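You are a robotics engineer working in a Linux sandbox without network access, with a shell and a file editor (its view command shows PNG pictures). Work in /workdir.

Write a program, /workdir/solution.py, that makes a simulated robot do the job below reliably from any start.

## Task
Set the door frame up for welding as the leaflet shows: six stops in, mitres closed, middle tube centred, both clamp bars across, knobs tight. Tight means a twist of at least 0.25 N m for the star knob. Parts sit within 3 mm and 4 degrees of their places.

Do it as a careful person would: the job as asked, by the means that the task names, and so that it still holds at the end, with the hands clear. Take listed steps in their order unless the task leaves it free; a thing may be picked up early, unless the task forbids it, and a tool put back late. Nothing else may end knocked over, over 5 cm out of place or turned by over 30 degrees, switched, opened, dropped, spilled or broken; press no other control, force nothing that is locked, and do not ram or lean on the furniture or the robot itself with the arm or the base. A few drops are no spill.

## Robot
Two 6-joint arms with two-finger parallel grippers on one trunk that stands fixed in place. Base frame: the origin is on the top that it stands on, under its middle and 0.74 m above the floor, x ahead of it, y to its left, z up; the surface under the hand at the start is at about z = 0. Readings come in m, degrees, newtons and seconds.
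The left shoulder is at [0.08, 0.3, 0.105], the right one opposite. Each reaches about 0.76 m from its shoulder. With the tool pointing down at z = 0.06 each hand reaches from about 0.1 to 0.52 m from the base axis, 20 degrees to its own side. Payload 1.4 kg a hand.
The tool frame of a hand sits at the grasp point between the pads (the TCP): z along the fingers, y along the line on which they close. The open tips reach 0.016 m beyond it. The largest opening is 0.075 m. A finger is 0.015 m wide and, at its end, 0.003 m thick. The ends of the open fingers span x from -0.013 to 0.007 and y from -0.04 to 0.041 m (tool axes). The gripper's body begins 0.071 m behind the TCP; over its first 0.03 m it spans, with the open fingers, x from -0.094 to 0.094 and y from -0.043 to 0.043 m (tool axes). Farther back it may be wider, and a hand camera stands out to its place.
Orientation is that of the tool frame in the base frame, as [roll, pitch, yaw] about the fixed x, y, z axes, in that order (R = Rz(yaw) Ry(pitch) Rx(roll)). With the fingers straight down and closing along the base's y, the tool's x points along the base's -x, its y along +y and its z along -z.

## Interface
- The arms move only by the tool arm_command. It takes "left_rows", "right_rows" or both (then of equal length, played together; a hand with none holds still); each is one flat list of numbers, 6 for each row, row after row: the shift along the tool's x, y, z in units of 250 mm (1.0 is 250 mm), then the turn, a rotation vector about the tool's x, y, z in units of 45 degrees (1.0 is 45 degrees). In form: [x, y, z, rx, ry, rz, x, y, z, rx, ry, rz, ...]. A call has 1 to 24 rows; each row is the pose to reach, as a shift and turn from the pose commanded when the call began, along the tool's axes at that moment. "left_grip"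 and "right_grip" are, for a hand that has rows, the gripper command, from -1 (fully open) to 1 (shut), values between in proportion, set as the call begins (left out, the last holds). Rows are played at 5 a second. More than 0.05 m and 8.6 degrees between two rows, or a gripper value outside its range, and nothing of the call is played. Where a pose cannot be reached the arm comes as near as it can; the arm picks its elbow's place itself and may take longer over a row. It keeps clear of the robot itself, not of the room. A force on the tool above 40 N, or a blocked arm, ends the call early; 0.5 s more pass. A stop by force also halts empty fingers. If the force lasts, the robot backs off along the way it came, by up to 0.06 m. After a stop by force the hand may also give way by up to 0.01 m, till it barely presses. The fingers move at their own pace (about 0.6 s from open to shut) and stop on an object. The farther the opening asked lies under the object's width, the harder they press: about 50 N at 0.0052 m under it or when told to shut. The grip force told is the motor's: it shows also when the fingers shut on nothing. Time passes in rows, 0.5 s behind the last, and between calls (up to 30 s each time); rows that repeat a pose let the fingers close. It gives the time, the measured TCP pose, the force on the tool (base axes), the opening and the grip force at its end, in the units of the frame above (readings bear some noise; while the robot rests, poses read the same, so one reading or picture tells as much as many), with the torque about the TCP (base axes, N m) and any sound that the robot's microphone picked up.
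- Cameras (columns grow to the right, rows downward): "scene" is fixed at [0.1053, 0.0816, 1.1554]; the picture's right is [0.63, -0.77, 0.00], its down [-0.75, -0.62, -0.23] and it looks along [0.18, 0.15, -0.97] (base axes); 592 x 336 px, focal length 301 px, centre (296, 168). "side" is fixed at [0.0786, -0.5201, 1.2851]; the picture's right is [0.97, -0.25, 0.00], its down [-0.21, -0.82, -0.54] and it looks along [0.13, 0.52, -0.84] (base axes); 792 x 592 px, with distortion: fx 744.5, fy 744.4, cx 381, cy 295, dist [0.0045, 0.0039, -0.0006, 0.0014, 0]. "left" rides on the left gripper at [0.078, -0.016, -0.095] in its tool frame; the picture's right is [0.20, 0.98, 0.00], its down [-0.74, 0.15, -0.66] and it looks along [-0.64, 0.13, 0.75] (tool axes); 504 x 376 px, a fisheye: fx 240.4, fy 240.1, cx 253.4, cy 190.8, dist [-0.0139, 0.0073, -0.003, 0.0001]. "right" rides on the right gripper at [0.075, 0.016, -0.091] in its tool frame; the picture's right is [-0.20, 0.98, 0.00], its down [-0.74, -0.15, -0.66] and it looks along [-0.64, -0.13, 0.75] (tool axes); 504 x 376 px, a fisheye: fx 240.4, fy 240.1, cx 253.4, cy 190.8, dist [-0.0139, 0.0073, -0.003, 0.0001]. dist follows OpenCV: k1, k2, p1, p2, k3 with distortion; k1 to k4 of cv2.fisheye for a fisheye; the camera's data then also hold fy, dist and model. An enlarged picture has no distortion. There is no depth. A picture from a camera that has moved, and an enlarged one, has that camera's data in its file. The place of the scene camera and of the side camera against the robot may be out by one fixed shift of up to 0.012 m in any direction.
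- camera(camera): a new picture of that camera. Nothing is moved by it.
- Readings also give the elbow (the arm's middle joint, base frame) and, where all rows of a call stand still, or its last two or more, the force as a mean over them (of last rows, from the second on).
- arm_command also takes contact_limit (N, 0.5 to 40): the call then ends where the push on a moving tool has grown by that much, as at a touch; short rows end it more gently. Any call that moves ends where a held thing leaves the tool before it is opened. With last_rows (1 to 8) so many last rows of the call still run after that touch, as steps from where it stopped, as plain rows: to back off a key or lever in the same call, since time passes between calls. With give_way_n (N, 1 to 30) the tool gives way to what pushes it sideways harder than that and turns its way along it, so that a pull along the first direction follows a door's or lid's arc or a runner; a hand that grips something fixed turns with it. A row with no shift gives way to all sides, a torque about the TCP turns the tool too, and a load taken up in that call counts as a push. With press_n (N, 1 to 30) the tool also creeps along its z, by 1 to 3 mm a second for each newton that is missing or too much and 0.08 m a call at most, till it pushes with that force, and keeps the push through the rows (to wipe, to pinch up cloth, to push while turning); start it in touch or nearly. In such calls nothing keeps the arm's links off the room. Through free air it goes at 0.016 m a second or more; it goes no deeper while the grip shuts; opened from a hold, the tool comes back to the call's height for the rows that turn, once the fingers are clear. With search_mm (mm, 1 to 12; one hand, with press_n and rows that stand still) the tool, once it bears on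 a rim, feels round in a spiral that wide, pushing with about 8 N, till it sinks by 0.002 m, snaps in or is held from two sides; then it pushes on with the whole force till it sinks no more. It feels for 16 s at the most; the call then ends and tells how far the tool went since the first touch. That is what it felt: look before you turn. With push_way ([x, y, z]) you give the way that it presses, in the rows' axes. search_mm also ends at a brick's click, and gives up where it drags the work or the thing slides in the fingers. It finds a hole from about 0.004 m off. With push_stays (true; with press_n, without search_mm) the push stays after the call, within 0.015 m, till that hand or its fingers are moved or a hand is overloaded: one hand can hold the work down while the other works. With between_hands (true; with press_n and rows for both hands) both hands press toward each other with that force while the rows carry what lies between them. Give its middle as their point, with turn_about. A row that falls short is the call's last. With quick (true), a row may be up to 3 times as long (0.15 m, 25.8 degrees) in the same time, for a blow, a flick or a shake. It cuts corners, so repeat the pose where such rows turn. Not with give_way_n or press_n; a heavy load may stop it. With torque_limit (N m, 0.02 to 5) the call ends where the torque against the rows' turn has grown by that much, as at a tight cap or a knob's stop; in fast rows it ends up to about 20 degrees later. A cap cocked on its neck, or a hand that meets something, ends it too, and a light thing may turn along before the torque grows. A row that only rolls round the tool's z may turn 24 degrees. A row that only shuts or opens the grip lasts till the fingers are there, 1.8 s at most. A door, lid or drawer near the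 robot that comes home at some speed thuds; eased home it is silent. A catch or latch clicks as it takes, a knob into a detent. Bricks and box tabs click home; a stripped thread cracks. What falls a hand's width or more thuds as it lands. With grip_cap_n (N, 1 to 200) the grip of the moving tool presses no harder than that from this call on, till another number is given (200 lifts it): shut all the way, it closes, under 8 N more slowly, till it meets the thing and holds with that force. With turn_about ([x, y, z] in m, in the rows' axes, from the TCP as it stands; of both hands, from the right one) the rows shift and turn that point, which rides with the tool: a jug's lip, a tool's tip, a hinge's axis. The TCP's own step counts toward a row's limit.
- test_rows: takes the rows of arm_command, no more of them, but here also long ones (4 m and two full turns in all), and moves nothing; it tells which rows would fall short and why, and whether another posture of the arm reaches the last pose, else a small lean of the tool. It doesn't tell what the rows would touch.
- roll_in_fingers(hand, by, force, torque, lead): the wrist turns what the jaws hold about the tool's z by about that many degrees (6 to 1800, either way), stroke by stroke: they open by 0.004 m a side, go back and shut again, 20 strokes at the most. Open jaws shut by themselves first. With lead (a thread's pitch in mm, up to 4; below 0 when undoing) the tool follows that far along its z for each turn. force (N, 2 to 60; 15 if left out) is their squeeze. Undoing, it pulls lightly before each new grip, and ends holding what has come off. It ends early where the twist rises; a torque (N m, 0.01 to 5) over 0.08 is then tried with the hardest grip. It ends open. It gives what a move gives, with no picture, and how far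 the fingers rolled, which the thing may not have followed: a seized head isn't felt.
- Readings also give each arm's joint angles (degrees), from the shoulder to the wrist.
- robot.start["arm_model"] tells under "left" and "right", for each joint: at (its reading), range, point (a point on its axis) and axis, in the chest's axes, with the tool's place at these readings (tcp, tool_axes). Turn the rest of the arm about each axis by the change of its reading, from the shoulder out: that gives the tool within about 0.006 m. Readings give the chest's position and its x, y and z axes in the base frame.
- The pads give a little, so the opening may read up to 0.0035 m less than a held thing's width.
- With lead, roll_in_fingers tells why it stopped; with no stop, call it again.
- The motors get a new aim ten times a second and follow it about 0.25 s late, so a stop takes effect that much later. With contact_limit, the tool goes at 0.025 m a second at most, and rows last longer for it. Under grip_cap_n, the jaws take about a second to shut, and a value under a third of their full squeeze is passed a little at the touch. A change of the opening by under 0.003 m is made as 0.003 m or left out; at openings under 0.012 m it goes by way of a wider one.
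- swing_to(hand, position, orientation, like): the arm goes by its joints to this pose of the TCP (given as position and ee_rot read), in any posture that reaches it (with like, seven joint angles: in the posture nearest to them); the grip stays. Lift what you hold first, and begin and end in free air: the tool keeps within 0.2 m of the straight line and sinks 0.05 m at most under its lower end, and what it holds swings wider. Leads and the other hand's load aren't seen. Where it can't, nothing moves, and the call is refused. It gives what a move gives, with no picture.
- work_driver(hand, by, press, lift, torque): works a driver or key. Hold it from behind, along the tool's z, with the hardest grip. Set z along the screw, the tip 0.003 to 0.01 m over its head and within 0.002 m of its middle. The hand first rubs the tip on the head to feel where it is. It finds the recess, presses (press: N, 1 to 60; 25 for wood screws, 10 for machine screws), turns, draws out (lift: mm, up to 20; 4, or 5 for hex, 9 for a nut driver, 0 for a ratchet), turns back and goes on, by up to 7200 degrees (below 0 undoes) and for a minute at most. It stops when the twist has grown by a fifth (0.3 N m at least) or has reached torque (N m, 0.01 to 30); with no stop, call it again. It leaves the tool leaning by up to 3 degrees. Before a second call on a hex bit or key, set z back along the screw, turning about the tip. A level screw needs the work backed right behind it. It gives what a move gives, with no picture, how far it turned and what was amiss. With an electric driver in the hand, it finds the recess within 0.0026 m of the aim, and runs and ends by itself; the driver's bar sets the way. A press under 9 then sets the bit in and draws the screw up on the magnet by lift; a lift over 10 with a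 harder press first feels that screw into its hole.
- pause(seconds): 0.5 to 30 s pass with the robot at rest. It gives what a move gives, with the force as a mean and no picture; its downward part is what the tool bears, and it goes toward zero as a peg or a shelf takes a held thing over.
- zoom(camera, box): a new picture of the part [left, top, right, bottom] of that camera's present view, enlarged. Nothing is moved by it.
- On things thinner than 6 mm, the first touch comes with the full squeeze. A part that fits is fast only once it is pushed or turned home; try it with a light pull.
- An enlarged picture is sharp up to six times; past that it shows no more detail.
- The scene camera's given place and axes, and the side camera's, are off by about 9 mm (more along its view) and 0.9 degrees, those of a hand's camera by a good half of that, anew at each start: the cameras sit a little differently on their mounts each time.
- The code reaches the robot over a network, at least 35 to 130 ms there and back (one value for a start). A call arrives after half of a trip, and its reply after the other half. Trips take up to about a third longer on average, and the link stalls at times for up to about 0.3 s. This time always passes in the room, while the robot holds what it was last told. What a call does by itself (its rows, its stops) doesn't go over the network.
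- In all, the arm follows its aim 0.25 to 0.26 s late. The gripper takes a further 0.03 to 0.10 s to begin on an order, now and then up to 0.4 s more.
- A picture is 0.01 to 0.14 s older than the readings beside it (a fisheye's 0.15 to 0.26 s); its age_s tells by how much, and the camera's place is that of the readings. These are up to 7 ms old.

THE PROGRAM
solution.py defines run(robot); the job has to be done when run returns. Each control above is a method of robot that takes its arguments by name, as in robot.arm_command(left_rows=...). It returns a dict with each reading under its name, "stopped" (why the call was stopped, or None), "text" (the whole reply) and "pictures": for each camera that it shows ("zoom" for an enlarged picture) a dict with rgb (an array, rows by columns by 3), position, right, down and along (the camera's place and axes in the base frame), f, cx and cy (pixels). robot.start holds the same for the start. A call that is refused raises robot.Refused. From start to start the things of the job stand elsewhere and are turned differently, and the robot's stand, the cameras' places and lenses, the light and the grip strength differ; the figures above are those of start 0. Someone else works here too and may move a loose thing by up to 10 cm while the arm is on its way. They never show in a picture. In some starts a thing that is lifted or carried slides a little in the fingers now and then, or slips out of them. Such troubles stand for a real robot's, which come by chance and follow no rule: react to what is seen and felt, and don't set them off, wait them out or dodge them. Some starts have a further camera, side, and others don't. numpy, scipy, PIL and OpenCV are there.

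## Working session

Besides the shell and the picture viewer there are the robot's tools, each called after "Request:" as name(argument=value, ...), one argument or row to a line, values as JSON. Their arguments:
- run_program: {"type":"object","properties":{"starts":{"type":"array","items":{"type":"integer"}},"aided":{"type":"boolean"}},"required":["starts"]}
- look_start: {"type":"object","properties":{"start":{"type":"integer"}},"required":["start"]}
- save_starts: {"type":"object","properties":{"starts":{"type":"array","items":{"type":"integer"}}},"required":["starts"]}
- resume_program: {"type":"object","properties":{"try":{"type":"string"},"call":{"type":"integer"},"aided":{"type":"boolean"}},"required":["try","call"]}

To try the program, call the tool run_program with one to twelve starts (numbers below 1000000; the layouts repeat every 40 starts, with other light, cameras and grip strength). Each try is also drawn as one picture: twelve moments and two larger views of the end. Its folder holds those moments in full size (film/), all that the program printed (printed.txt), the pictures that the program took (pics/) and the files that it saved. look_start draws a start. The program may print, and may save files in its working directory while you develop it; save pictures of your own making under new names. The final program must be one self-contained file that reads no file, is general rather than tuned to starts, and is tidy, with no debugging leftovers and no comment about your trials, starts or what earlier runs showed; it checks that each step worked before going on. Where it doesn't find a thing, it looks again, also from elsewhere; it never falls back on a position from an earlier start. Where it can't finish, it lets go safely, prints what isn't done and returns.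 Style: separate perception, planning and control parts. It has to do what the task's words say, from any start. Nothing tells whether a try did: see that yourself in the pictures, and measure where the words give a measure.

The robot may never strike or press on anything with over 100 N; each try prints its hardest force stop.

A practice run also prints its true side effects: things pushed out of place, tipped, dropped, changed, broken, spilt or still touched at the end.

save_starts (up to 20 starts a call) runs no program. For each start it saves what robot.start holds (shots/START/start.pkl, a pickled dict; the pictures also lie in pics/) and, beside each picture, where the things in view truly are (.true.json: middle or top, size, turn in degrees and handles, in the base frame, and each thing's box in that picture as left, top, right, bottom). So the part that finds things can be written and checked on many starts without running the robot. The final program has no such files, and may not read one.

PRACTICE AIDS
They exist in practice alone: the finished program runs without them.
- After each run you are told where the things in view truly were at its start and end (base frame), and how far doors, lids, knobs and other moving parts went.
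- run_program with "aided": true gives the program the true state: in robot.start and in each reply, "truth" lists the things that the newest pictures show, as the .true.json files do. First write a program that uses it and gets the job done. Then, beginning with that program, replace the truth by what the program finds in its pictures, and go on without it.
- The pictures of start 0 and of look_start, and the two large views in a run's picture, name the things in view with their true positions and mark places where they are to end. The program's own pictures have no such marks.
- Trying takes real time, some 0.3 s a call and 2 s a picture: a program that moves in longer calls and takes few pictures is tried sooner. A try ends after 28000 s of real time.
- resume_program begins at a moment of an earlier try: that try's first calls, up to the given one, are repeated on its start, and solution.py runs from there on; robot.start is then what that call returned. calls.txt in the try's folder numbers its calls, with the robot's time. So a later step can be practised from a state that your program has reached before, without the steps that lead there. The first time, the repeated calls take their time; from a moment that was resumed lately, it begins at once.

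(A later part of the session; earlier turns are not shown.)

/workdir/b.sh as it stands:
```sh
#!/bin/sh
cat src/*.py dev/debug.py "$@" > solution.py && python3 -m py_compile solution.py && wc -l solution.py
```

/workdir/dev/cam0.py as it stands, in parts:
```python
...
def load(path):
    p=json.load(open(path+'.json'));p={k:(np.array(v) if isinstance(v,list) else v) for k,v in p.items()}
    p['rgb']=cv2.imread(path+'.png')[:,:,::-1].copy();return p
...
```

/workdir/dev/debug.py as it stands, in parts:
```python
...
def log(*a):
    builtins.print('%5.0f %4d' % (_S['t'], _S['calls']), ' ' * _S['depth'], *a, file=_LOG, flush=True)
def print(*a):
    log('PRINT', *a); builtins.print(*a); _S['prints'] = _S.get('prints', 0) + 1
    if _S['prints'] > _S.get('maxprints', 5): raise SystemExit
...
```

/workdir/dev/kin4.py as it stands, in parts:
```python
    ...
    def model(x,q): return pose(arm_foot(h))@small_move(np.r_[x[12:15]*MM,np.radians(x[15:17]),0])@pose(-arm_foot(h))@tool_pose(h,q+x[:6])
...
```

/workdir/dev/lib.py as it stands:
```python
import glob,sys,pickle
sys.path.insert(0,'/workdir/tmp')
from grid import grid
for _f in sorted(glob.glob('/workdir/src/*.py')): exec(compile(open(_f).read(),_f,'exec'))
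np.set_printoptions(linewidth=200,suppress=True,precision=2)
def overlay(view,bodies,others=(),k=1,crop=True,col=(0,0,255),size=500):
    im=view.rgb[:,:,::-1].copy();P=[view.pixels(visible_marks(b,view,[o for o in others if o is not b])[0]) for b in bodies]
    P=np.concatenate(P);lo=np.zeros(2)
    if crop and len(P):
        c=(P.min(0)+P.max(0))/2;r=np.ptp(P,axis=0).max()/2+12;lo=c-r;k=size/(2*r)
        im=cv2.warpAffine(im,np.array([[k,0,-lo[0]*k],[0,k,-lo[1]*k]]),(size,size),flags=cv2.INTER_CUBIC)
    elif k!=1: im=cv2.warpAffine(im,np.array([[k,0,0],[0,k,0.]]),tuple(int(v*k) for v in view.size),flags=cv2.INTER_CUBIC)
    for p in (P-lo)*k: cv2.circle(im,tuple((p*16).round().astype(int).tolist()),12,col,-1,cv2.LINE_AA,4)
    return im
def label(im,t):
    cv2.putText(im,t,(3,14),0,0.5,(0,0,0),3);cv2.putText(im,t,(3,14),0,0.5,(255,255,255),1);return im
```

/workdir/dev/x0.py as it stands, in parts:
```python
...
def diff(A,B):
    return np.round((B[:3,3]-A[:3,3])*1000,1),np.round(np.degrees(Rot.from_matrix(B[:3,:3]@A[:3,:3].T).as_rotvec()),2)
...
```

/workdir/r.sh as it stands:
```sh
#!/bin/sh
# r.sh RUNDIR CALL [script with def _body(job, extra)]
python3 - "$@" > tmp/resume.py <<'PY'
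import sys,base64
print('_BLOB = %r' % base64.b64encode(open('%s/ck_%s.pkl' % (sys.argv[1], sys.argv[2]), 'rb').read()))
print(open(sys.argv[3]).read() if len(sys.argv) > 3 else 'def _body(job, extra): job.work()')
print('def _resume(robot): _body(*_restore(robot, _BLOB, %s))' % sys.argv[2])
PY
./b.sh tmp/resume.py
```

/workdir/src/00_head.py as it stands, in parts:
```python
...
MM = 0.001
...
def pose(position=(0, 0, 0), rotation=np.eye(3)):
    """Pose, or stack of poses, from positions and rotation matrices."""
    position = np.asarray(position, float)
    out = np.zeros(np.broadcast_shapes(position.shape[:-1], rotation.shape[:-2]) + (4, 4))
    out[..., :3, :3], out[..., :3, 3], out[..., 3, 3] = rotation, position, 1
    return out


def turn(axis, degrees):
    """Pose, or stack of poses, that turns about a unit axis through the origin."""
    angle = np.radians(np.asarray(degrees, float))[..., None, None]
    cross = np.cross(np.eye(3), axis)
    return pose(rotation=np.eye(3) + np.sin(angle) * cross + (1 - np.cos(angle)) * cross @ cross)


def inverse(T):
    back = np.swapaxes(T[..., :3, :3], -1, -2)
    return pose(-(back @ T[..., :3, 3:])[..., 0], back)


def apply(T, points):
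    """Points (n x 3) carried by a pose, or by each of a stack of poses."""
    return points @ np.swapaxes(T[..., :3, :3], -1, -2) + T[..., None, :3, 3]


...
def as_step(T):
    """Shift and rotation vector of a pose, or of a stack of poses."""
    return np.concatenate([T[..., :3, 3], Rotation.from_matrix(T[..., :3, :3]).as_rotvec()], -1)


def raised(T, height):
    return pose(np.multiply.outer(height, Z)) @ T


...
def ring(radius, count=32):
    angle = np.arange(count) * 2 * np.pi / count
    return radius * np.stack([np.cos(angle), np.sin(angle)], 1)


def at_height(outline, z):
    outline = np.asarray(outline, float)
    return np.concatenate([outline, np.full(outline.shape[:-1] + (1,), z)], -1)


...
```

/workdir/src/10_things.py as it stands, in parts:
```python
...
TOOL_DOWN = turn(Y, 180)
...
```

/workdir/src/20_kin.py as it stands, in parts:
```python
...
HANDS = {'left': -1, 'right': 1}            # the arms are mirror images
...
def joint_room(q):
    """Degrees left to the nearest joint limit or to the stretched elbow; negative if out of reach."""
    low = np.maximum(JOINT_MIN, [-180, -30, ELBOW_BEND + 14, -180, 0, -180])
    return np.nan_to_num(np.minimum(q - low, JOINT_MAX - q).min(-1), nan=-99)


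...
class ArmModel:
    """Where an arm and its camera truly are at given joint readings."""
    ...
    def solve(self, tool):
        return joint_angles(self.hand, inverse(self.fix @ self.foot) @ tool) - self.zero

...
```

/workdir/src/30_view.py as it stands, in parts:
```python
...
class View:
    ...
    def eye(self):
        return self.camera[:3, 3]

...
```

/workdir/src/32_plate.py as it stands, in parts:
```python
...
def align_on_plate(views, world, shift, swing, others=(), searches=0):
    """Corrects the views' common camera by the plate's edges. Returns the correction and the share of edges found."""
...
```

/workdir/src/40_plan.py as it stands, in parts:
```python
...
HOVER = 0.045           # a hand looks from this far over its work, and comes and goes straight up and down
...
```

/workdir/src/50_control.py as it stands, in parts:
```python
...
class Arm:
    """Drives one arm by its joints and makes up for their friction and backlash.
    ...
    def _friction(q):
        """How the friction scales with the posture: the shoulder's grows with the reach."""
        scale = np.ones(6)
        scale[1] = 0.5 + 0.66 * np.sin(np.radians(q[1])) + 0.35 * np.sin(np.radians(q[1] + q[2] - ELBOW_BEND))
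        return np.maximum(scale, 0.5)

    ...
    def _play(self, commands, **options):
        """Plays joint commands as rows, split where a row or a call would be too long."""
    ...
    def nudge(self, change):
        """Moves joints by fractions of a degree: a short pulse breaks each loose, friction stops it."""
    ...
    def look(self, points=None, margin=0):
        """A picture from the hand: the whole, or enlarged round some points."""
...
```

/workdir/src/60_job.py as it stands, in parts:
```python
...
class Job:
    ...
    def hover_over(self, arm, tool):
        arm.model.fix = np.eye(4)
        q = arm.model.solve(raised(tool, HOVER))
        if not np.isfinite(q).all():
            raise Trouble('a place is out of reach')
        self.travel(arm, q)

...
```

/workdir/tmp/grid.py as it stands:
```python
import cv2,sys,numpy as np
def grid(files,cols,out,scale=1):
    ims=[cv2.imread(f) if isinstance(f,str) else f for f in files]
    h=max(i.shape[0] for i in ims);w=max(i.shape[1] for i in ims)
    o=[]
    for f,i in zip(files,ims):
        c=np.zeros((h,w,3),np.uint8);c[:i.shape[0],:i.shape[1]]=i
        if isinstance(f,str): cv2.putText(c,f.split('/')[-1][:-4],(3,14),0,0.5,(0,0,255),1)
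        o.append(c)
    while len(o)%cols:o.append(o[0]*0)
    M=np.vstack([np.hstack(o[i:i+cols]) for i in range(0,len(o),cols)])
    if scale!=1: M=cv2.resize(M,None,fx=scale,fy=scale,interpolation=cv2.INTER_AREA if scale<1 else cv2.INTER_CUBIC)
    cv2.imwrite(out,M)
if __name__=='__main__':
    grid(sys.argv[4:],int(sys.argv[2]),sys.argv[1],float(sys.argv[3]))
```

```bash
cd /workdir && cut -c1-300 runs/021_start2/log.txt | grep -v "set_opening\|settle\| grip at"
```

```text
 1823 1406  STOPPED stopped in row 13 (right hand): the torque grew by the amount asked; the commanded pose is now the measured one
 1823 1407  stroke 0 at [  -0.5    0.     5.9   -0.6   -0.4 -118.3] lag [0. 0. 0. 0. 0. 0.] F [1.9, 0.6, 1.0] T [-0.53, 0.61, -0.05] w 34.7 [(0.05, -90.0), (0.078, -179.0)] 
 1824 1409  probe at [  -1.3    0.2    5.8   -0.5   -0.  -120.5] lag [-0.5 -0.1  0.7  1.3 -1.2  2.4] F [2.4, 3.1, 2.5] T [-0.47, 0.26, 0.04] w 34.7 [(0.05, -90.0), (0.078, 179.0)] 
 1842 1416  stroke 1 at [  -1.7    0.6    1.    -0.4    0.6 -117.9] lag [-0.3 -2.3  0.8  1.1  1.2  2.8] F [2.1, 3.9, -1.7] T [0.23, -0.2, 0.09] w 34.8  
 1861 1424  stroke 2 at [  -1.7    0.3    0.5   -0.8    0.1 -118. ] lag [-0.5 -2.2  0.6  1.2  0.7  2.5] F [4.0, 6.0, 0.8] T [-0.34, 0.36, 0.03] w 35.0  
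 1880 1433  stroke 3 at [  -1.5    1.2    0.1   -0.2    0.9 -118.1] lag [-0.3 -2.4  0.7  1.2  1.5  2.8] F [1.7, 4.6, -1.0] T [0.16, -0.09, 0.09] w 35.2 [(0.05, -90.0), (0.076, 178.0)] 
 1900 1441  stroke 4 at [  -1.5    1.3   -0.3   -0.1    0.9 -118.1] lag [-0.2 -2.4  0.6  1.3  1.6  2.7] F [1.9, 3.7, 0.3] T [0.52, -0.4, 0.11] w 35.5  
 1918 1448  stroke 5 at [  -1.3    1.3   -1.4    0.1    1.2 -118. ] lag [-0.1 -2.5  0.5  1.5  1.9  3. ] F [0.5, 1.9, -2.8] T [0.67, -0.53, 0.1] w 35.5  
 1936 1456  stroke 6 at [  -1.8    1.     0.2   -0.2    0.9 -118. ] lag [-0.2 -2.3  0.6  1.2  1.5  2.9] F [1.7, 1.8, -2.2] T [0.69, -0.64, 0.07] w 35.4 [(0.05, -90.0), (0.075, 178.0)] 
 1955 1464  stroke 7 at [  -2.4   -0.1    0.9   -0.4    0.8 -118.2] lag [-0.1 -2.4  0.9  0.9  1.3  2.8] F [0.1, 1.5, -0.5] T [0.73, -0.74, 0.07] w 35.2  
 1973 1471  stroke 8 at [  -1.6    1.    -0.4    0.2    0.8 -118.2] lag [-0.1 -2.1  0.2  1.7  1.7  2.7] F [2.1, 4.1, -1.9] T [0.1, -0.05, 0.1] w 35.3  
 1993 1480  stroke 9 at [  -1.3    1.     1.3    0.1    0.9 -118.2] lag [-0.2 -2.3  0.8  1.1  1.7  2.7] F [2.3, 4.7, -0.4] T [0.09, -0.05, 0.07] w 35.2 [(0.05, -90.0), (0.074, 178.0)] 
 2011 1487  stroke 10 at [  -1.3    1.9   -0.6    0.1    1.1 -118. ] lag [-0.2 -2.4  0.4  1.4  1.8  2.8] F [1.6, 2.8, -2.6] T [0.61, -0.51, 0.05] w 35.5  
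 2032 1496  stroke 11 at [  -1.     1.1    1.6   -0.3    0.4 -118. ] lag [-0.4 -2.2  0.7  1.2  1.2  2.6] F [1.5, 3.0, -1.8] T [0.43, -0.44, 0.08] w 35.3  
 2049 1504  stroke 12 at [  -1.5    0.6    1.3   -0.7    0.4 -117.8] lag [-0.5 -2.4  1.   1.   0.9  2.8] F [-0.3, 2.0, -2.6] T [0.57, -0.53, 0.1] w 35.4 [(0.05, -90.0), (0.073, 177.0)] 
 2067 1511  stroke 13 at [  -1.     1.6    1.1   -0.     0.7 -118.2] lag [-0.3 -2.2  0.7  1.2  1.5  2.5] F [3.6, 5.1, -0.1] T [-0.23, 0.18, 0.09] w 35.4  
 2087 1519  stroke 14 at [  -1.4    0.8   -0.2   -0.1    0.8 -118.1] lag [-0.2 -2.3  0.5  1.4  1.5  2.7] F [2.4, 3.4, -1.4] T [0.29, -0.28, 0.04] w 35.4  
 2105 1527  stroke 15 at [  -1.     1.9   -1.2   -0.     1.3 -118. ] lag [-0.2 -2.6  0.7  1.3  1.8  2.9] F [0.2, 2.6, -3.6] T [0.63, -0.57, 0.09] w 35.6 [(0.05, -90.0), (0.071, 178.0)] 
 2126 1535  stroke 16 at [  -2.     0.4   -0.7   -0.5    0.7 -118.2] lag [-0.3 -2.4  0.5  1.4  1.2  2.6] F [1.3, 2.6, -1.5] T [0.28, -0.27, 0.05] w 35.3  
 2147 1543  stroke 17 at [  -2.3   -0.4    1.    -0.4    0.6 -117.8] lag [-0.2 -2.2  0.7  1.2  1.2  3.1] F [0.4, 2.1, -2.1] T [0.76, -0.67, 0.19] w 35.1  
 2168 1552  STOPPED stopped in row 8 (right hand): the torque grew by the amount asked; the commanded pose is now the measured one
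 2168 1553  stroke 18 at [  0.    2.3   1.4  -0.5   0.2 -74.4] lag [0. 0. 0. 0. 0. 0.] F [1.0, -0.4, -0.1] T [-0.13, 0.28, -0.19] w 34.8 [(0.05, -90.0), (0.07, -134.0)] 
 2169 1555  probe at [ -0.4   1.1   1.8  -0.7   0.  -74.7] lag [-0.9 -2.2  0.7  0.  -1.2  4. ] F [2.5, 2.6, -3.0] T [0.15, -0.32, 0.47] w 34.8 [(0.05, -90.0), (0.07, -134.0)] 
 2179 1562  more 3 at [  0.5   0.5   1.7   0.2   0.  -16.7] lag [ 0.3  1.  -0.8 -1.4 -0.3  2.7] F [0.5, -3.8, -0.1] T [0.39, 0.19, 0.24] w 34.9 [(0.05, -90.0), (0.07, -134.0)] 
 2180 1564  more 6 at [  0.5   0.3   1.6   0.2   0.  -16.9] lag [ 0.3  1.  -0.9 -1.3  0.2  5.3] F [-1.1, -6.0, 0.8] T [0.6, 0.22, 0.59] w 34.9 [(0.05, -90.0), (0.07, -134.0)] 
 2181 1566  more 9 at [  0.3  -0.4   1.6   0.2   0.  -17.3] lag [ 0.2  1.  -0.9 -1.3  0.6  7.9] F [-2.3, -7.7, 0.3] T [0.57, 0.13, 0.95] w 34.9 [(0.05, -90.0), (0.07, -134.0)] 
 2183 1568  more 12 at [  0.4  -0.2   1.6   0.1   0.1 -17.8] lag [ 0.1  1.  -0.8 -1.3  0.8 10.2] F [-2.1, -7.6, 0.3] T [0.64, 0.18, 1.4] w 34.9 [(0.05, -90.0), (0.07, -134.0)] 
 2184 1570  more 15 at [  0.   -0.9   1.5   0.1   0.1 -19.1] lag [ 0.1  1.  -0.9 -1.1  1.  11.9] F [0.1, -6.2, -0.1] T [0.39, 0.13, 1.58] w 34.9 [(0.05, -90.0), (0.07, -135.0)] 
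 2185 1572  more 18 at [  0.1  -1.6   1.4  -0.2   0.1 -21.9] lag [ 0.   1.  -0.8 -1.   0.8 12.1] F [0.0, -5.9, 0.1] T [0.34, 0.29, 1.64] w 35.0 [(0.05, -90.0), (0.07, -137.0)] 
 2186 1574  more 21 at [  0.3  -1.4   1.4  -0.4   0.1 -24.3] lag [-0.1  0.9 -0.8 -0.9  0.7 12.6] F [0.0, -7.4, 0.5] T [0.44, 0.35, 1.72] w 35.1 [(0.05, -90.0), (0.07, -139.0)] 
 2188 1576  more 24 at [  0.7  -2.3   1.3  -0.6   0.  -27. ] lag [-0.1  0.9 -0.7 -0.7  0.5 12.9] F [1.4, -4.8, 0.0] T [0.37, 0.43, 1.66] w 35.3 [(0.05, -90.0), (0.07, -140.0)] 
 2189 1578  more 27 at [  1.6  -2.8   1.6  -0.8  -0.3 -31. ] lag [-0.1  0.9 -0.7 -0.4  0.1 12. ] F [1.9, -5.6, -0.1] T [0.3, 0.43, 1.62] w 35.8 [(0.05, -90.0), (0.07, -140.0)] 
 2190 1580  more 30 at [  2.   -3.1   1.5  -0.9  -0.4 -33.2] lag [-0.2  0.9 -0.7 -0.2  0.1 12.7] F [0.3, -5.7, -0.1] T [0.23, 0.49, 1.8] w 36.0 [(0.05, -90.0), (0.07, -141.0)] 
 2192 1582  more 33 at [  2.6  -3.5   1.3  -0.8  -0.5 -36.1] lag [-0.1  0.8 -0.6  0.1  0.2 12.9] F [1.5, -5.2, -0.7] T [0.32, 0.42, 1.69] w 36.1 [(0.05, -90.0), (0.07, -142.0)] 
 2193 1584  more 36 at [  3.   -4.    1.4  -0.9  -0.7 -39.1] lag [-0.1  0.9 -0.7  0.4  0.1 13. ] F [2.5, -3.5, 1.3] T [0.23, 0.45, 1.78] w 36.3 [(0.05, -90.0), (0.07, -142.0)] 
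 2194 1586  more 39 at [  4.   -4.7   1.5  -0.9  -0.9 -43.2] lag [-0.   0.8 -0.5  0.5 -0.2 11.9] F [2.4, -4.7, 1.1] T [0.28, 0.33, 1.56] w 36.4 [(0.05, -90.0), (0.07, -143.0)] 
 2196 1588  more 42 at [  5.2  -7.8   1.4  -1.2  -1.6 -55.3] lag [ 0.5  0.8 -0.6  0.3 -1.8  3.4] F [-1.8, -4.2, 1.3] T [0.12, -0.04, 0.14] w 33.6 [(0.05, -90.0), (0.07, -143.0)] 
 2197 1590  more 45 at [  5.1  -8.8   1.6  -1.4  -1.7 -58. ] lag [ 0.5  0.9 -0.5  0.4 -2.   3.8] F [1.2, -2.7, 0.9] T [-0.01, -0.01, 0.23] w 32.7 [(0.05, -90.0), (0.07, -143.0)] 
 2198 1592  more 48 at [  5.1  -9.8   1.6  -1.8  -1.8 -60.3] lag [ 0.4  0.7 -0.3  0.4 -2.4  4.5] F [0.8, -4.2, 1.3] T [0.01, -0.01, 0.29] w 32.0 [(0.05, -90.0), (0.07, -143.0)] 
 2200 1594  more 51 at [  4.9 -10.9   1.5  -2.   -1.9 -63. ] lag [ 0.5  0.7 -0.3  0.6 -2.6  4.8] F [1.4, -2.5, 2.0] T [-0.05, 0.0, 0.42] w 31.3 [(0.05, -90.0), (0.07, -143.0)] 
 2201 1596  more 54 at [  4.7 -11.6   1.5  -2.3  -2.1 -64.9] lag [ 0.4  0.7 -0.4  0.7 -2.9  5.8] F [1.4, -3.0, 1.3] T [0.04, 0.0, 0.55] w 30.7 [(0.05, -90.0), (0.07, -143.0)] 
 2202 1598  more 57 at [  4.8 -12.5   1.7  -2.4  -2.2 -67.3] lag [ 0.4  0.6 -0.2  0.8 -2.9  6.5] F [2.4, -3.6, 1.8] T [0.02, -0.01, 0.61] w 30.2 [(0.05, -90.0), (0.07, -143.0)] 
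 2203 1600  more 60 at [  4.6 -13.3   1.7  -2.6  -2.3 -69.9] lag [ 0.4  0.6 -0.1  0.8 -3.2  7. ] F [2.4, -2.8, 0.9] T [-0.06, 0.03, 0.75] w 29.8 [(0.05, -90.0), (0.07, -143.0)] 
 2205 1602  more 63 at [  4.3 -13.9   1.6  -2.8  -2.4 -72.4] lag [ 0.4  0.6 -0.2  1.  -3.4  7.5] F [2.8, -3.9, 3.0] T [0.09, 0.01, 0.73] w 29.6 [(0.05, -90.0), (0.07, -143.0)] 
 2206 1604  end at [  9.3  -7.5   1.7  -0.5  -2.4 -77.4] lag [ 0.4  0.6 -0.1  0.7 -1.8  2.1] F [1.0, -0.7, 1.2] T [-0.03, -0.09, 0.06] w 53.6 [(0.05, -90.0), (0.07, -143.0)] 
 2206 1604  END real 159 cpu 2
```

```bash
cd /workdir && cat > dev/n1.py <<'EOF'
def _body(job, ex):
    D = []; rng = np.random.default_rng(1); _S['quiet'] = 1
    for h, y in (('left', .02), ('right', -.02)):
        arm = job.arms[h]
        tool = job.world.plate.pose @ pose([.03, y, .03]) @ TOOL_DOWN @ turn(Y, 10)
        if not joint_room(arm.model.solve(raised(tool, HOVER))) > 3: tool = job.world.plate.pose @ pose([.03, y, .03]) @ TOOL_DOWN @ turn(Y, -10)
        job.hover_over(arm, tool); q0 = arm.q; log(q0)
        for k in range(70):
            view = arm.look(apply(job.world.plate.pose, at_height(ring(.1, 8), 0)))
            fix, share = align_on_plate([view], job.world, 2.5 * MM, .5, [arm.fingers], searches=1)
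            change = rng.choice([0, 1, 1], 6) * rng.uniform(.05, .4, 6) * np.where(rng.random(6) < .5 + (q0 - arm.q) * .5, 1, -1)
            D.append((h, arm.read, arm.way.copy(), view.camera, share, change, arm.command, arm.breakaway.copy()))
            arm.nudge(change)
    pickle.dump((D, {h: vars(m) for h, m in job.models.items()}), open('n.pkl', 'wb'))
EOF
./r.sh runs/018_start2 247 dev/n1.py
```

```text
1858 solution.py
```

Request:
resume_program(
  try="018_start2",
  call=247,
)

```text
start 2: the program ran to its end; ended at 578 s after 289 calls; force stops 0; side effects: none; picture: runs/022_start2/film.png
truly, at the start (base frame, m): round stop middle [0.218, -0.355, 0.021], turned 75.0 degrees; round stop middle [0.206, -0.288, 0.021], turned -35.0 degrees; round stop middle [0.088, -0.116, 0.021], turned -110.0 degrees; round stop middle [0.188, 0.065, 0.021], turned -74.0 degrees; round stop middle [0.154, 0.007, 0.021], turned 120.0 degrees; round stop middle [0.293, -0.423, 0.021], turned -80.0 degrees; long frame tube middle [0.45, 0.332, 0.01], turned 102.0 degrees; long frame tube middle [0.379, 0.3, 0.01], turned -89.0 degrees; short frame tube middle [0.258, 0.228, 0.01], turned -150.0 degrees; short frame tube middle [0.211, 0.502, 0.01], turned 26.0 degrees; middle tube middle [0.178, 0.333, 0.01], turned -48.0 degrees; clamp bar middle [0.586, -0.292, 0.006], turned 44.0 degrees; clamp bar middle [0.456, -0.247, 0.006], turned 21.0 degrees; star knob middle [0.489, -0.456, 0.015], turned -61.0 degrees; star knob middle [0.464, -0.347, 0.015], turned 171.0 degrees; door frame leaflet middle [0.67, 0.034, 0.133], turned -87.0 degrees
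truly, at the end (base frame, m): round stop middle [0.325, -0.125, 0.03], turned 30.0 degrees; round stop middle [0.275, -0.075, 0.03], turned -5.0 degrees; round stop middle [0.088, -0.116, 0.021], turned -110.0 degrees; round stop middle [0.275, 0.075, 0.03], turned -73.0 degrees; round stop middle [0.375, 0.125, 0.03], turned -29.0 degrees; round stop middle [0.425, -0.075, 0.03], turned 160.0 degrees; long frame tube middle [0.45, 0.332, 0.01], turned 102.0 degrees; long frame tube middle [0.379, 0.3, 0.01], turned -89.0 degrees; short frame tube middle [0.258, 0.228, 0.01], turned -150.0 degrees; short frame tube middle [0.211, 0.502, 0.01], turned 26.0 degrees; middle tube middle [0.178, 0.333, 0.01], turned -48.0 degrees; clamp bar middle [0.586, -0.292, 0.006], turned 44.0 degrees; clamp bar middle [0.456, -0.247, 0.006], turned 21.0 degrees; star knob middle [0.489, -0.456, 0.015], turned -61.0 degrees; star knob middle [0.464, -0.347, 0.015], turned 171.0 degrees; door frame leaflet middle [0.67, 0.034, 0.133], turned -87.0 degrees
```

```bash
cd /workdir && cat runs/022_start2/log.txt | cut -c1-200; cat > dev/n1a.py <<'EOF'
exec(open('/workdir/dev/lib.py').read())
D,Ms=pickle.load(open('/workdir/runs/022_start2/n.pkl','rb'))
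rows=[]
for h in HANDS:
    d=[x for x in D if x[0]==h];M=ArmModel(h,None);vars(M).update(Ms[h]);M.fix=np.eye(4)
    read=np.array([x[1] for x in d]);way=np.array([x[2] for x in d]);ch=np.array([x[5] for x in d])
    link=M.solve(np.array([x[3] for x in d])@inverse(M.mount));diff=link-read;diff-=diff.mean(0)
    print(h,'share',np.mean([x[4] for x in d]),'sd diff',diff.std(0))
    for j in range(6):
        best=[]
        for B in np.arange(0,.4,.01):
            l=read[0,j]-B*way[0,j];L=[]
            for r in read[:,j]: l=np.clip(l,r-B,r+B);L.append(l)
            best.append(((link[:,j]-L).std(),B,(link[:,j]-read[:,j]+B*way[:,j]).std()))
        print(j,'play sd %.3f B %.2f'%min(best)[:2],'way sd %.3f B %.2f'%min((b[2],b[1]) for b in best))
    ims=[]
    for j in range(6):
        im=np.full((260,260,3),255,np.uint8);P=np.c_[read[:,j]-read[:,j].mean(),-(link[:,j]-link[:,j].mean())]*110+130
        cv2.polylines(im,[P.astype(np.int32)],False,(0,0,255),1);ims.append(im)
    rows.append(np.hstack(ims));ims=[]
    for j in range(6):
        im=np.full((260,260,3),255,np.uint8);cv2.line(im,(0,260),(260,0),(200,200,200))
        for k in range(len(d)-1):
            rev=way[k+1,j]!=way[k,j];cv2.circle(im,(int(130+ch[k,j]*200),int(130-(link[k+1,j]-link[k,j])*200)),2,(0,0,255) if rev else (255,0,0),-1)
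        ims.append(im)
    rows.append(np.hstack(ims));print(d[-1][7])
cv2.imwrite('/workdir/tmp/a.png',np.vstack(rows))
EOF
python3 dev/n1a.py
```

```text
  363  250  [39.01 38.21 57.19 77.25 93.98 37.69]
  480  396  [39.99 37.58 59.15 76.04 95.76 36.98]
  578  536  END real 120 cpu 16
left share 0.77547285478754 sd diff [0.12 0.11 0.16 0.14 0.16 0.07]
0 play sd 0.056 B 0.12 way sd 0.059 B 0.11
1 play sd 0.065 B 0.10 way sd 0.071 B 0.09
2 play sd 0.129 B 0.10 way sd 0.141 B 0.08
3 play sd 0.094 B 0.10 way sd 0.095 B 0.10
4 play sd 0.036 B 0.16 way sd 0.039 B 0.15
5 play sd 0.043 B 0.07 way sd 0.044 B 0.06
[[ 0.85  0.9   0.06  0.66  0.84  0.37]
 [ 0.53  0.59  0.57 -0.11  0.55  0.39]]
right share 0.8216026324056451 sd diff [0.15 0.1  0.13 0.11 0.15 0.07]
0 play sd 0.042 B 0.15 way sd 0.042 B 0.15
1 play sd 0.058 B 0.09 way sd 0.065 B 0.08
2 play sd 0.109 B 0.07 way sd 0.120 B 0.04
3 play sd 0.087 B 0.08 way sd 0.090 B 0.07
4 play sd 0.040 B 0.15 way sd 0.041 B 0.15
5 play sd 0.041 B 0.06 way sd 0.041 B 0.05
[[ 0.48  0.49  0.14  0.19  0.32 -0.04]
 [ 0.62  0.75  0.25  0.04  0.43  0.08]]
```

View /workdir/tmp/a.png

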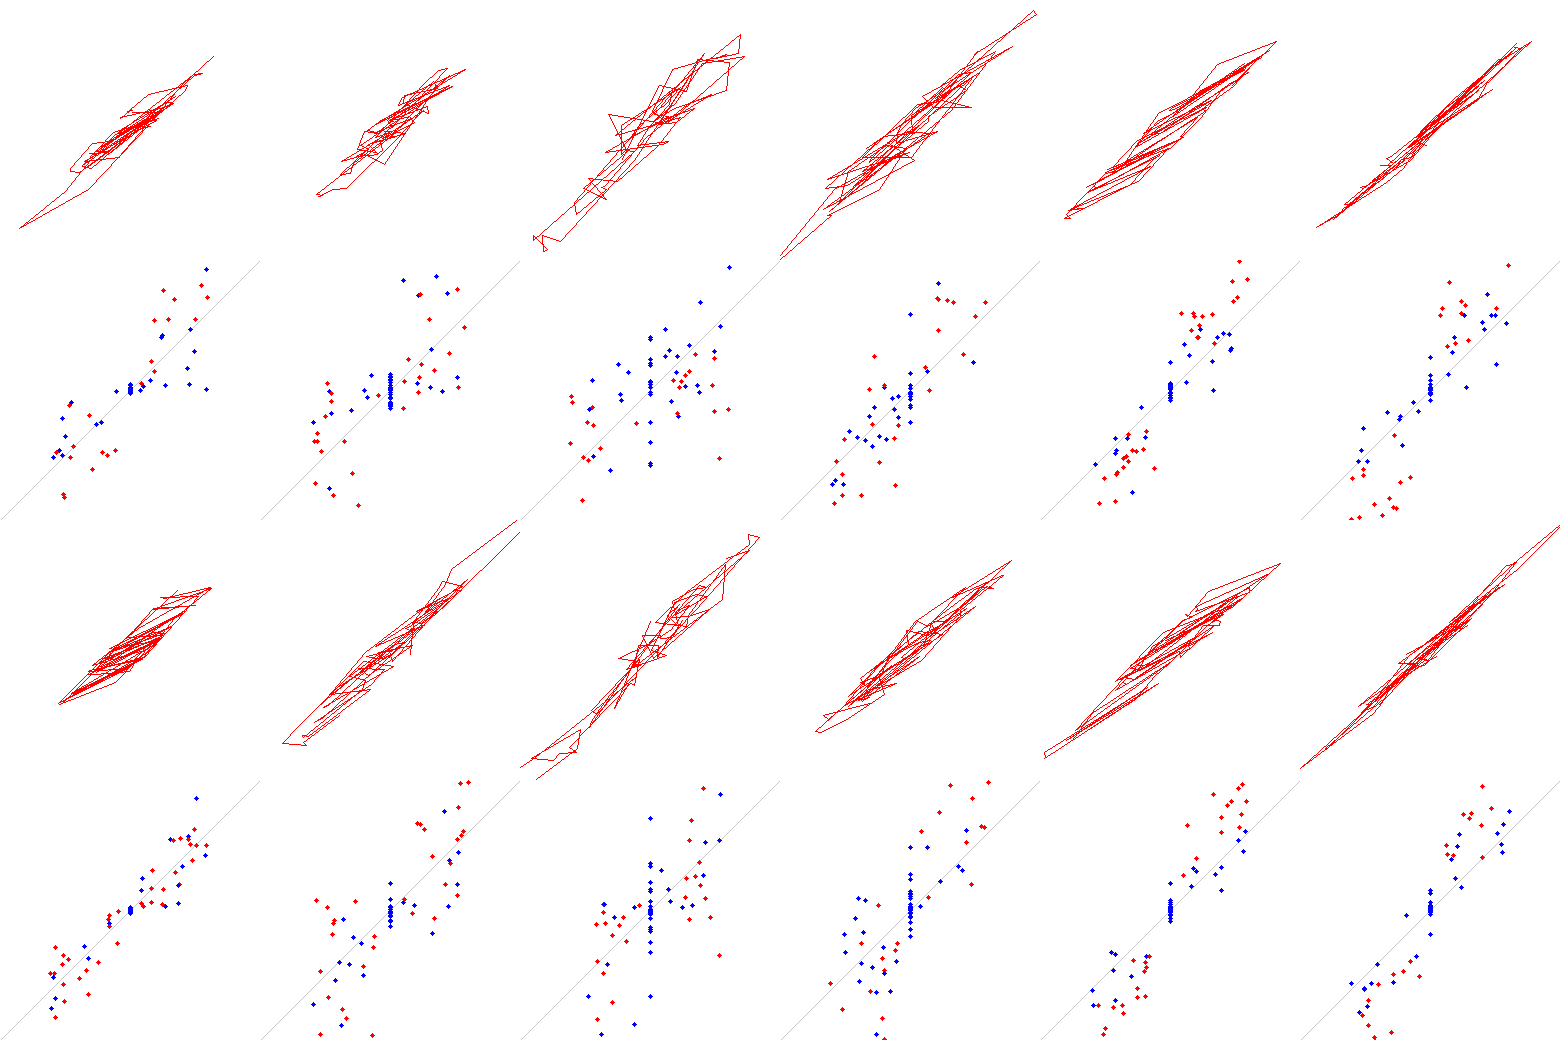

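```bash
cd /workdir && cat > dev/n1b.py <<'EOF'
exec(open('/workdir/dev/lib.py').read())
from scipy.optimize import least_squares
D,Ms=pickle.load(open('/workdir/runs/022_start2/n.pkl','rb'))
def offs(read,way0,B,L,mode):
    o=-B*way0;out=[o]
    for a,b in zip(read,read[1:]):
        d=b-a
        if mode=='exp': o=-B*np.sign(d)+(o+B*np.sign(d))*np.exp(-abs(d)/L)
        else: o=np.clip(o-d*L,-B,B)
        out.append(o)
    return np.array(out)
for h in HANDS:
    d=[x for x in D if x[0]==h];M=ArmModel(h,None);vars(M).update(Ms[h]);M.fix=np.eye(4)
    read=np.array([x[1] for x in d]);way=np.array([x[2] for x in d]);tools=np.array([x[3] for x in d])@inverse(M.mount)
    def err(q):
        T=M.tool(q);e=np.c_[(T-tools)[:,:3,3]*1e3,np.degrees(as_step(T@inverse(tools))[:,3:])];return e-e.mean(0)
    print(h,'now',err(read-Arm.BACKLASH*way).std(0),'none',err(read).std(0))
    for mode,L0 in (('exp',.4),('lin',.5)):
        f=lambda x:(err(read+offs(read,way[0],x[:6],x[6],mode))/[.2,.2,.2,.05,.05,.05]).ravel()
        r=least_squares(f,np.r_[np.full(6,.15),L0]);print(mode,r.x,err(read+offs(read,way[0],r.x[:6],r.x[6],mode)).std(0),r.cost)
        f=lambda x:(err(read+offs(read,way[0],x[:6],x[6:],mode))/[.2,.2,.2,.05,.05,.05]).ravel()
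        r=least_squares(f,np.r_[np.full(6,.15),np.full(6,L0)],bounds=(.001,3));print(mode,r.x,err(read+offs(read,way[0],r.x[:6],r.x[6:],mode)).std(0),r.cost)
    cmd=np.array([x[6] for x in d]);lag=cmd-read
    A=np.c_[way,lag,np.ones(len(d))]
    for j in range(6):
        link=M.solve(tools)[:,j];A=np.c_[way[:,j],lag[:,j],np.ones(len(d))];c=np.linalg.lstsq(A,link-read[:,j],rcond=None)[0];print('  ',j,c[:2].round(3),(A@c-link+read[:,j]).std().round(3))
EOF
python3 dev/n1b.py
```

```text
left now [0.69 0.69 0.4  0.14 0.13 0.17] none [0.7  0.73 0.43 0.14 0.13 0.15]
exp [0.13 0.08 0.06 0.08 0.16 0.08 0.18] [0.35 0.36 0.3  0.05 0.05 0.06] 420.346677273739
exp [0.13 0.07 0.06 0.08 0.17 0.09 0.2  0.11 0.09 0.2  0.3  0.34] [0.34 0.36 0.28 0.05 0.05 0.06] 401.53578353967845
lin [0.12 0.06 0.04 0.07 0.15 0.07 0.46] [0.35 0.36 0.29 0.05 0.05 0.07] 417.76909732056635
lin [0.12 0.06 0.05 0.07 0.15 0.07 0.75 0.59 0.67 0.39 0.49 0.27] [0.31 0.33 0.28 0.05 0.04 0.06] 360.2708710435988
   0 [-0.08 -0.19] 0.055
   1 [-0.17  0.07] 0.07
   2 [-0.13  0.09] 0.138
   3 [-0.18  0.09] 0.094
   4 [-0.15  0.01] 0.039
   5 [-0.09  0.07] 0.043
right now [0.6  0.56 0.3  0.13 0.14 0.15] none [0.86 0.91 0.48 0.12 0.14 0.17]
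exp [0.16 0.07 0.04 0.06 0.16 0.06 0.15] [0.27 0.28 0.21 0.04 0.05 0.06] 262.2646753874378
exp [0.16 0.07 0.04 0.06 0.18 0.06 0.14 0.12 0.08 0.18 0.29 0.24] [0.26 0.27 0.2  0.03 0.05 0.06] 249.41248328044642
lin [0.15 0.07 0.03 0.06 0.15 0.06 0.87] [0.24 0.25 0.2  0.04 0.05 0.05] 229.98470892008683
lin [0.15 0.07 0.03 0.06 0.15 0.06 0.89 0.74 0.47 0.44 0.61 0.26] [0.23 0.24 0.18 0.03 0.05 0.05] 214.70721474495267
   0 [-0.12 -0.16] 0.039
   1 [-0.09  0.01] 0.065
   2 [-0.04 -0.01] 0.12
   3 [-0.13  0.07] 0.089
   4 [-0.23  0.11] 0.04
   5 [-0.1   0.08] 0.04
```

```bash
cd /workdir && cat > dev/n1c.py <<'EOF'
exec(open('/workdir/dev/lib.py').read())
D=[x for x in pickle.load(open('/workdir/runs/022_start2/moves.pkl','rb')) if x[2]=='nudge']
rows=[]
for h in HANDS:
    d=[x for x in D if x[0]==h];ims=[]
    for j in range(6):
        im=np.full((400,260,3),255,np.uint8)
        for g in np.arange(0,2.6,.5): cv2.line(im,(int(g*100),0),(int(g*100),400),(220,220,220))
        for g in np.arange(0,1.1,.2): cv2.line(im,(0,int(380-g*350)),(260,int(380-g*350)),(220,220,220))
        for k in range(1,len(d)):
            _,_,_,r0,c0,r1,c1,way,cm=d[k]
            if cm[1][j]==cm[0][j]: continue
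            rev=way[j]!=d[k-1][7][j];p=(int((cm[1][j]-r0[j])*way[j]*100),int(380-(r1-r0)[j]*way[j]*350))
            cv2.circle(im,p,3,(0,0,255) if way[j]>0 else (255,0,0),1 if rev else -1)
        ims.append(im)
    rows.append(np.hstack(ims))
cv2.imwrite('/workdir/tmp/a.png',np.vstack(rows))
EOF
python3 dev/n1c.py
```

```text
(no output)
```

View /workdir/tmp/a.png

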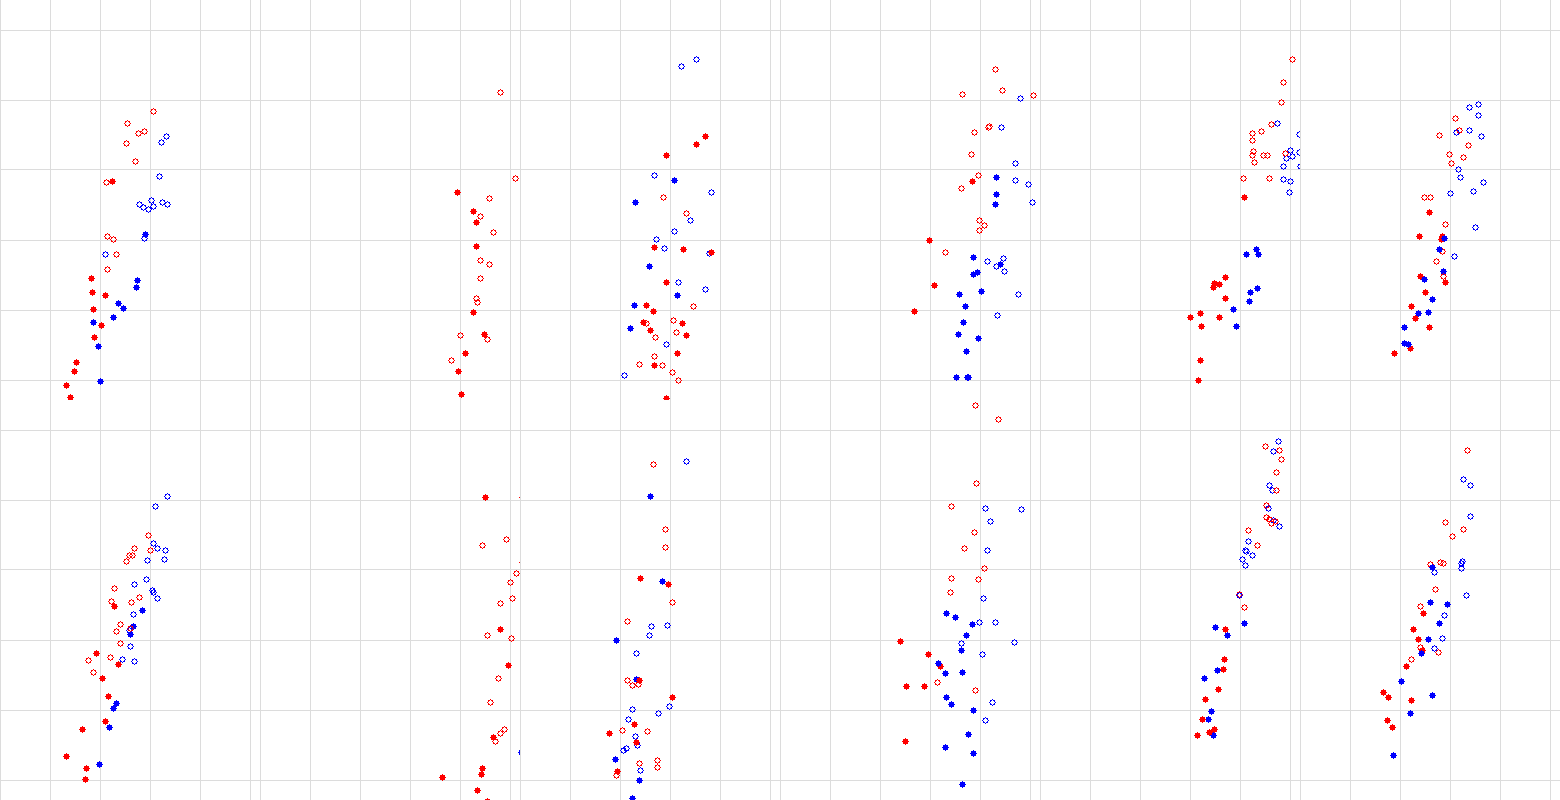

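```bash
cd /workdir && cat > dev/n2.py <<'EOF'
def _body(job, ex):
    D = []; rng = np.random.default_rng(1); _S['quiet'] = 1
    arm = job.arms['right']
    tool = job.world.plate.pose @ pose([.03, -.02, .03]) @ TOOL_DOWN @ turn(Y, 10)
    if not joint_room(arm.model.solve(raised(tool, HOVER))) > 3: tool = job.world.plate.pose @ pose([.03, -.02, .03]) @ TOOL_DOWN @ turn(Y, -10)
    job.hover_over(arm, tool); q0 = arm.read; way = arm.way
    groups = np.array([[1, 1, 0, 0, 0, 0], [0, 0, 1, 0, 1, 0], [0, 0, 0, 1, 0, 1]], bool)
    for name, rest, hold, extra in (('B', .75, 1, 1), ('C', .3, 1, 1.3), ('D', .3, 2, .6), ('E', .3, 4, .4)):
        for k in range(45):
            r0 = arm.read; w0 = way
            way = np.where(rng.random(6) < .5 + (q0 - r0) * .4, 1., -1.); moving = rng.random(6) < .8
            way = np.where(moving, way, w0)
            lag = np.where(way > 0, arm.LAG[1], arm.LAG[0]) * arm._friction(r0); mid = arm.LAG.mean(0) * arm._friction(r0)
            base = r0 + mid + rest * (lag - mid); amp = rng.uniform(.1, .7, 6) + arm.BREAKAWAY * extra * [1, 2, 1, 1, 1, 1] - .1
            rows = [base]
            for g in groups: rows += [np.where(g & moving, r0 + lag + way * amp, base)] * hold + [base]
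            arm._play(rows); D.append((name, way, way != w0, moving, amp, (arm.read - r0) * way))
    pickle.dump(D, open('n.pkl', 'wb'))
EOF
./r.sh runs/018_start2 247 dev/n2.py
```

```text
1862 solution.py
```

Request:
resume_program(
  try="018_start2",
  call=247,
)

```text
start 2: the program ran to its end; ended at 832 s after 183 calls; force stops 0; side effects: none; picture: runs/023_start2/film.png
truly, at the start (base frame, m): round stop middle [0.218, -0.355, 0.021], turned 75.0 degrees; round stop middle [0.206, -0.288, 0.021], turned -35.0 degrees; round stop middle [0.088, -0.116, 0.021], turned -110.0 degrees; round stop middle [0.188, 0.065, 0.021], turned -74.0 degrees; round stop middle [0.154, 0.007, 0.021], turned 120.0 degrees; round stop middle [0.293, -0.423, 0.021], turned -80.0 degrees; long frame tube middle [0.45, 0.332, 0.01], turned 102.0 degrees; long frame tube middle [0.379, 0.3, 0.01], turned -89.0 degrees; short frame tube middle [0.258, 0.228, 0.01], turned -150.0 degrees; short frame tube middle [0.211, 0.502, 0.01], turned 26.0 degrees; middle tube middle [0.178, 0.333, 0.01], turned -48.0 degrees; clamp bar middle [0.586, -0.292, 0.006], turned 44.0 degrees; clamp bar middle [0.456, -0.247, 0.006], turned 21.0 degrees; star knob middle [0.489, -0.456, 0.015], turned -61.0 degrees; star knob middle [0.464, -0.347, 0.015], turned 171.0 degrees; door frame leaflet middle [0.67, 0.034, 0.133], turned -87.0 degrees
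truly, at the end (base frame, m): round stop middle [0.325, -0.125, 0.03], turned 30.0 degrees; round stop middle [0.275, -0.075, 0.03], turned -5.0 degrees; round stop middle [0.088, -0.116, 0.021], turned -110.0 degrees; round stop middle [0.275, 0.075, 0.03], turned -73.0 degrees; round stop middle [0.375, 0.125, 0.03], turned -29.0 degrees; round stop middle [0.425, -0.075, 0.03], turned 160.0 degrees; long frame tube middle [0.45, 0.332, 0.01], turned 102.0 degrees; long frame tube middle [0.379, 0.3, 0.01], turned -89.0 degrees; short frame tube middle [0.258, 0.228, 0.01], turned -150.0 degrees; short frame tube middle [0.211, 0.502, 0.01], turned 26.0 degrees; middle tube middle [0.178, 0.333, 0.01], turned -48.0 degrees; clamp bar middle [0.586, -0.292, 0.006], turned 44.0 degrees; clamp bar middle [0.456, -0.247, 0.006], turned 21.0 degrees; star knob middle [0.489, -0.456, 0.015], turned -61.0 degrees; star knob middle [0.464, -0.347, 0.015], turned 171.0 degrees; door frame leaflet middle [0.67, 0.034, 0.133], turned -87.0 degrees
```

```bash
cd /workdir && tail -n 3 runs/023_start2/log.txt; cat > dev/n2a.py <<'EOF'
exec(open('/workdir/dev/lib.py').read())
D=pickle.load(open(sys.argv[1],'rb'));rows=[]
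for name in sorted({x[0] for x in D}):
    way,rev,mov,amp,d=map(np.array,zip(*[x[1:] for x in D if x[0]==name]));sd=[];ims=[]
    for j in range(6):
        m=mov[:,j];A=np.c_[amp[m,j],way[m,j],np.ones(m.sum())];c=np.linalg.lstsq(A,d[m,j],rcond=None)[0];sd.append(((A@c-d[m,j]).std(),c[0],np.sqrt((d[~m,j]**2).mean()),np.median(amp[m,j]-d[m,j])))
        im=np.full((220,260,3),255,np.uint8)
        for g in np.arange(0,1.6,.2): cv2.line(im,(int(g*160),0),(int(g*160),220),(220,220,220));cv2.line(im,(0,int(200-g*160)),(260,int(200-g*160)),(220,220,220))
        for a,e,w,r in zip(amp[m,j],d[m,j],way[m,j],rev[m,j]): cv2.circle(im,(int(a*160),int(200-e*160)),3,(0,0,255) if w>0 else (255,0,0),1 if r else -1)
        ims.append(im)
    rows.append(np.hstack(ims));sd=np.array(sd);print(name,'sd',sd[:,0],'slope',sd[:,1],'idle',sd[:,2],'thr',sd[:,3])
cv2.imwrite('/workdir/tmp/a.png',np.vstack(rows))
EOF
python3 dev/n2a.py runs/023_start2/n.pkl
```

```text
  832  430  END real 102 cpu 2
B sd [0.07 0.11 0.26 0.17 0.09 0.09] slope [ 0.21 -0.02  0.86  0.36  0.5   0.35] idle [0.09 0.07 0.56 0.22 0.03 0.09] thr [0.34 0.89 0.18 0.38 0.4  0.26]
C sd [0.08 0.08 0.21 0.13 0.05 0.07] slope [0.07 0.11 0.25 0.28 0.21 0.36] idle [0.08 0.07 0.09 0.12 0.06 0.04] thr [0.51 1.14 0.56 0.57 0.57 0.44]
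D sd [0.05 0.12 0.3  0.18 0.06 0.1 ] slope [0.27 0.19 1.05 0.77 0.44 0.67] idle [0.07 0.05 0.15 0.06 0.04 0.07] thr [0.29 0.65 0.09 0.12 0.33 0.12]
E sd [0.07 0.07 0.31 0.24 0.09 0.13] slope [0.36 0.09 0.63 0.6  0.64 0.77] idle [0.06 0.08 0.17 0.17 0.08 0.06] thr [ 0.24  0.53  0.26  0.04  0.2  -0.  ]
```

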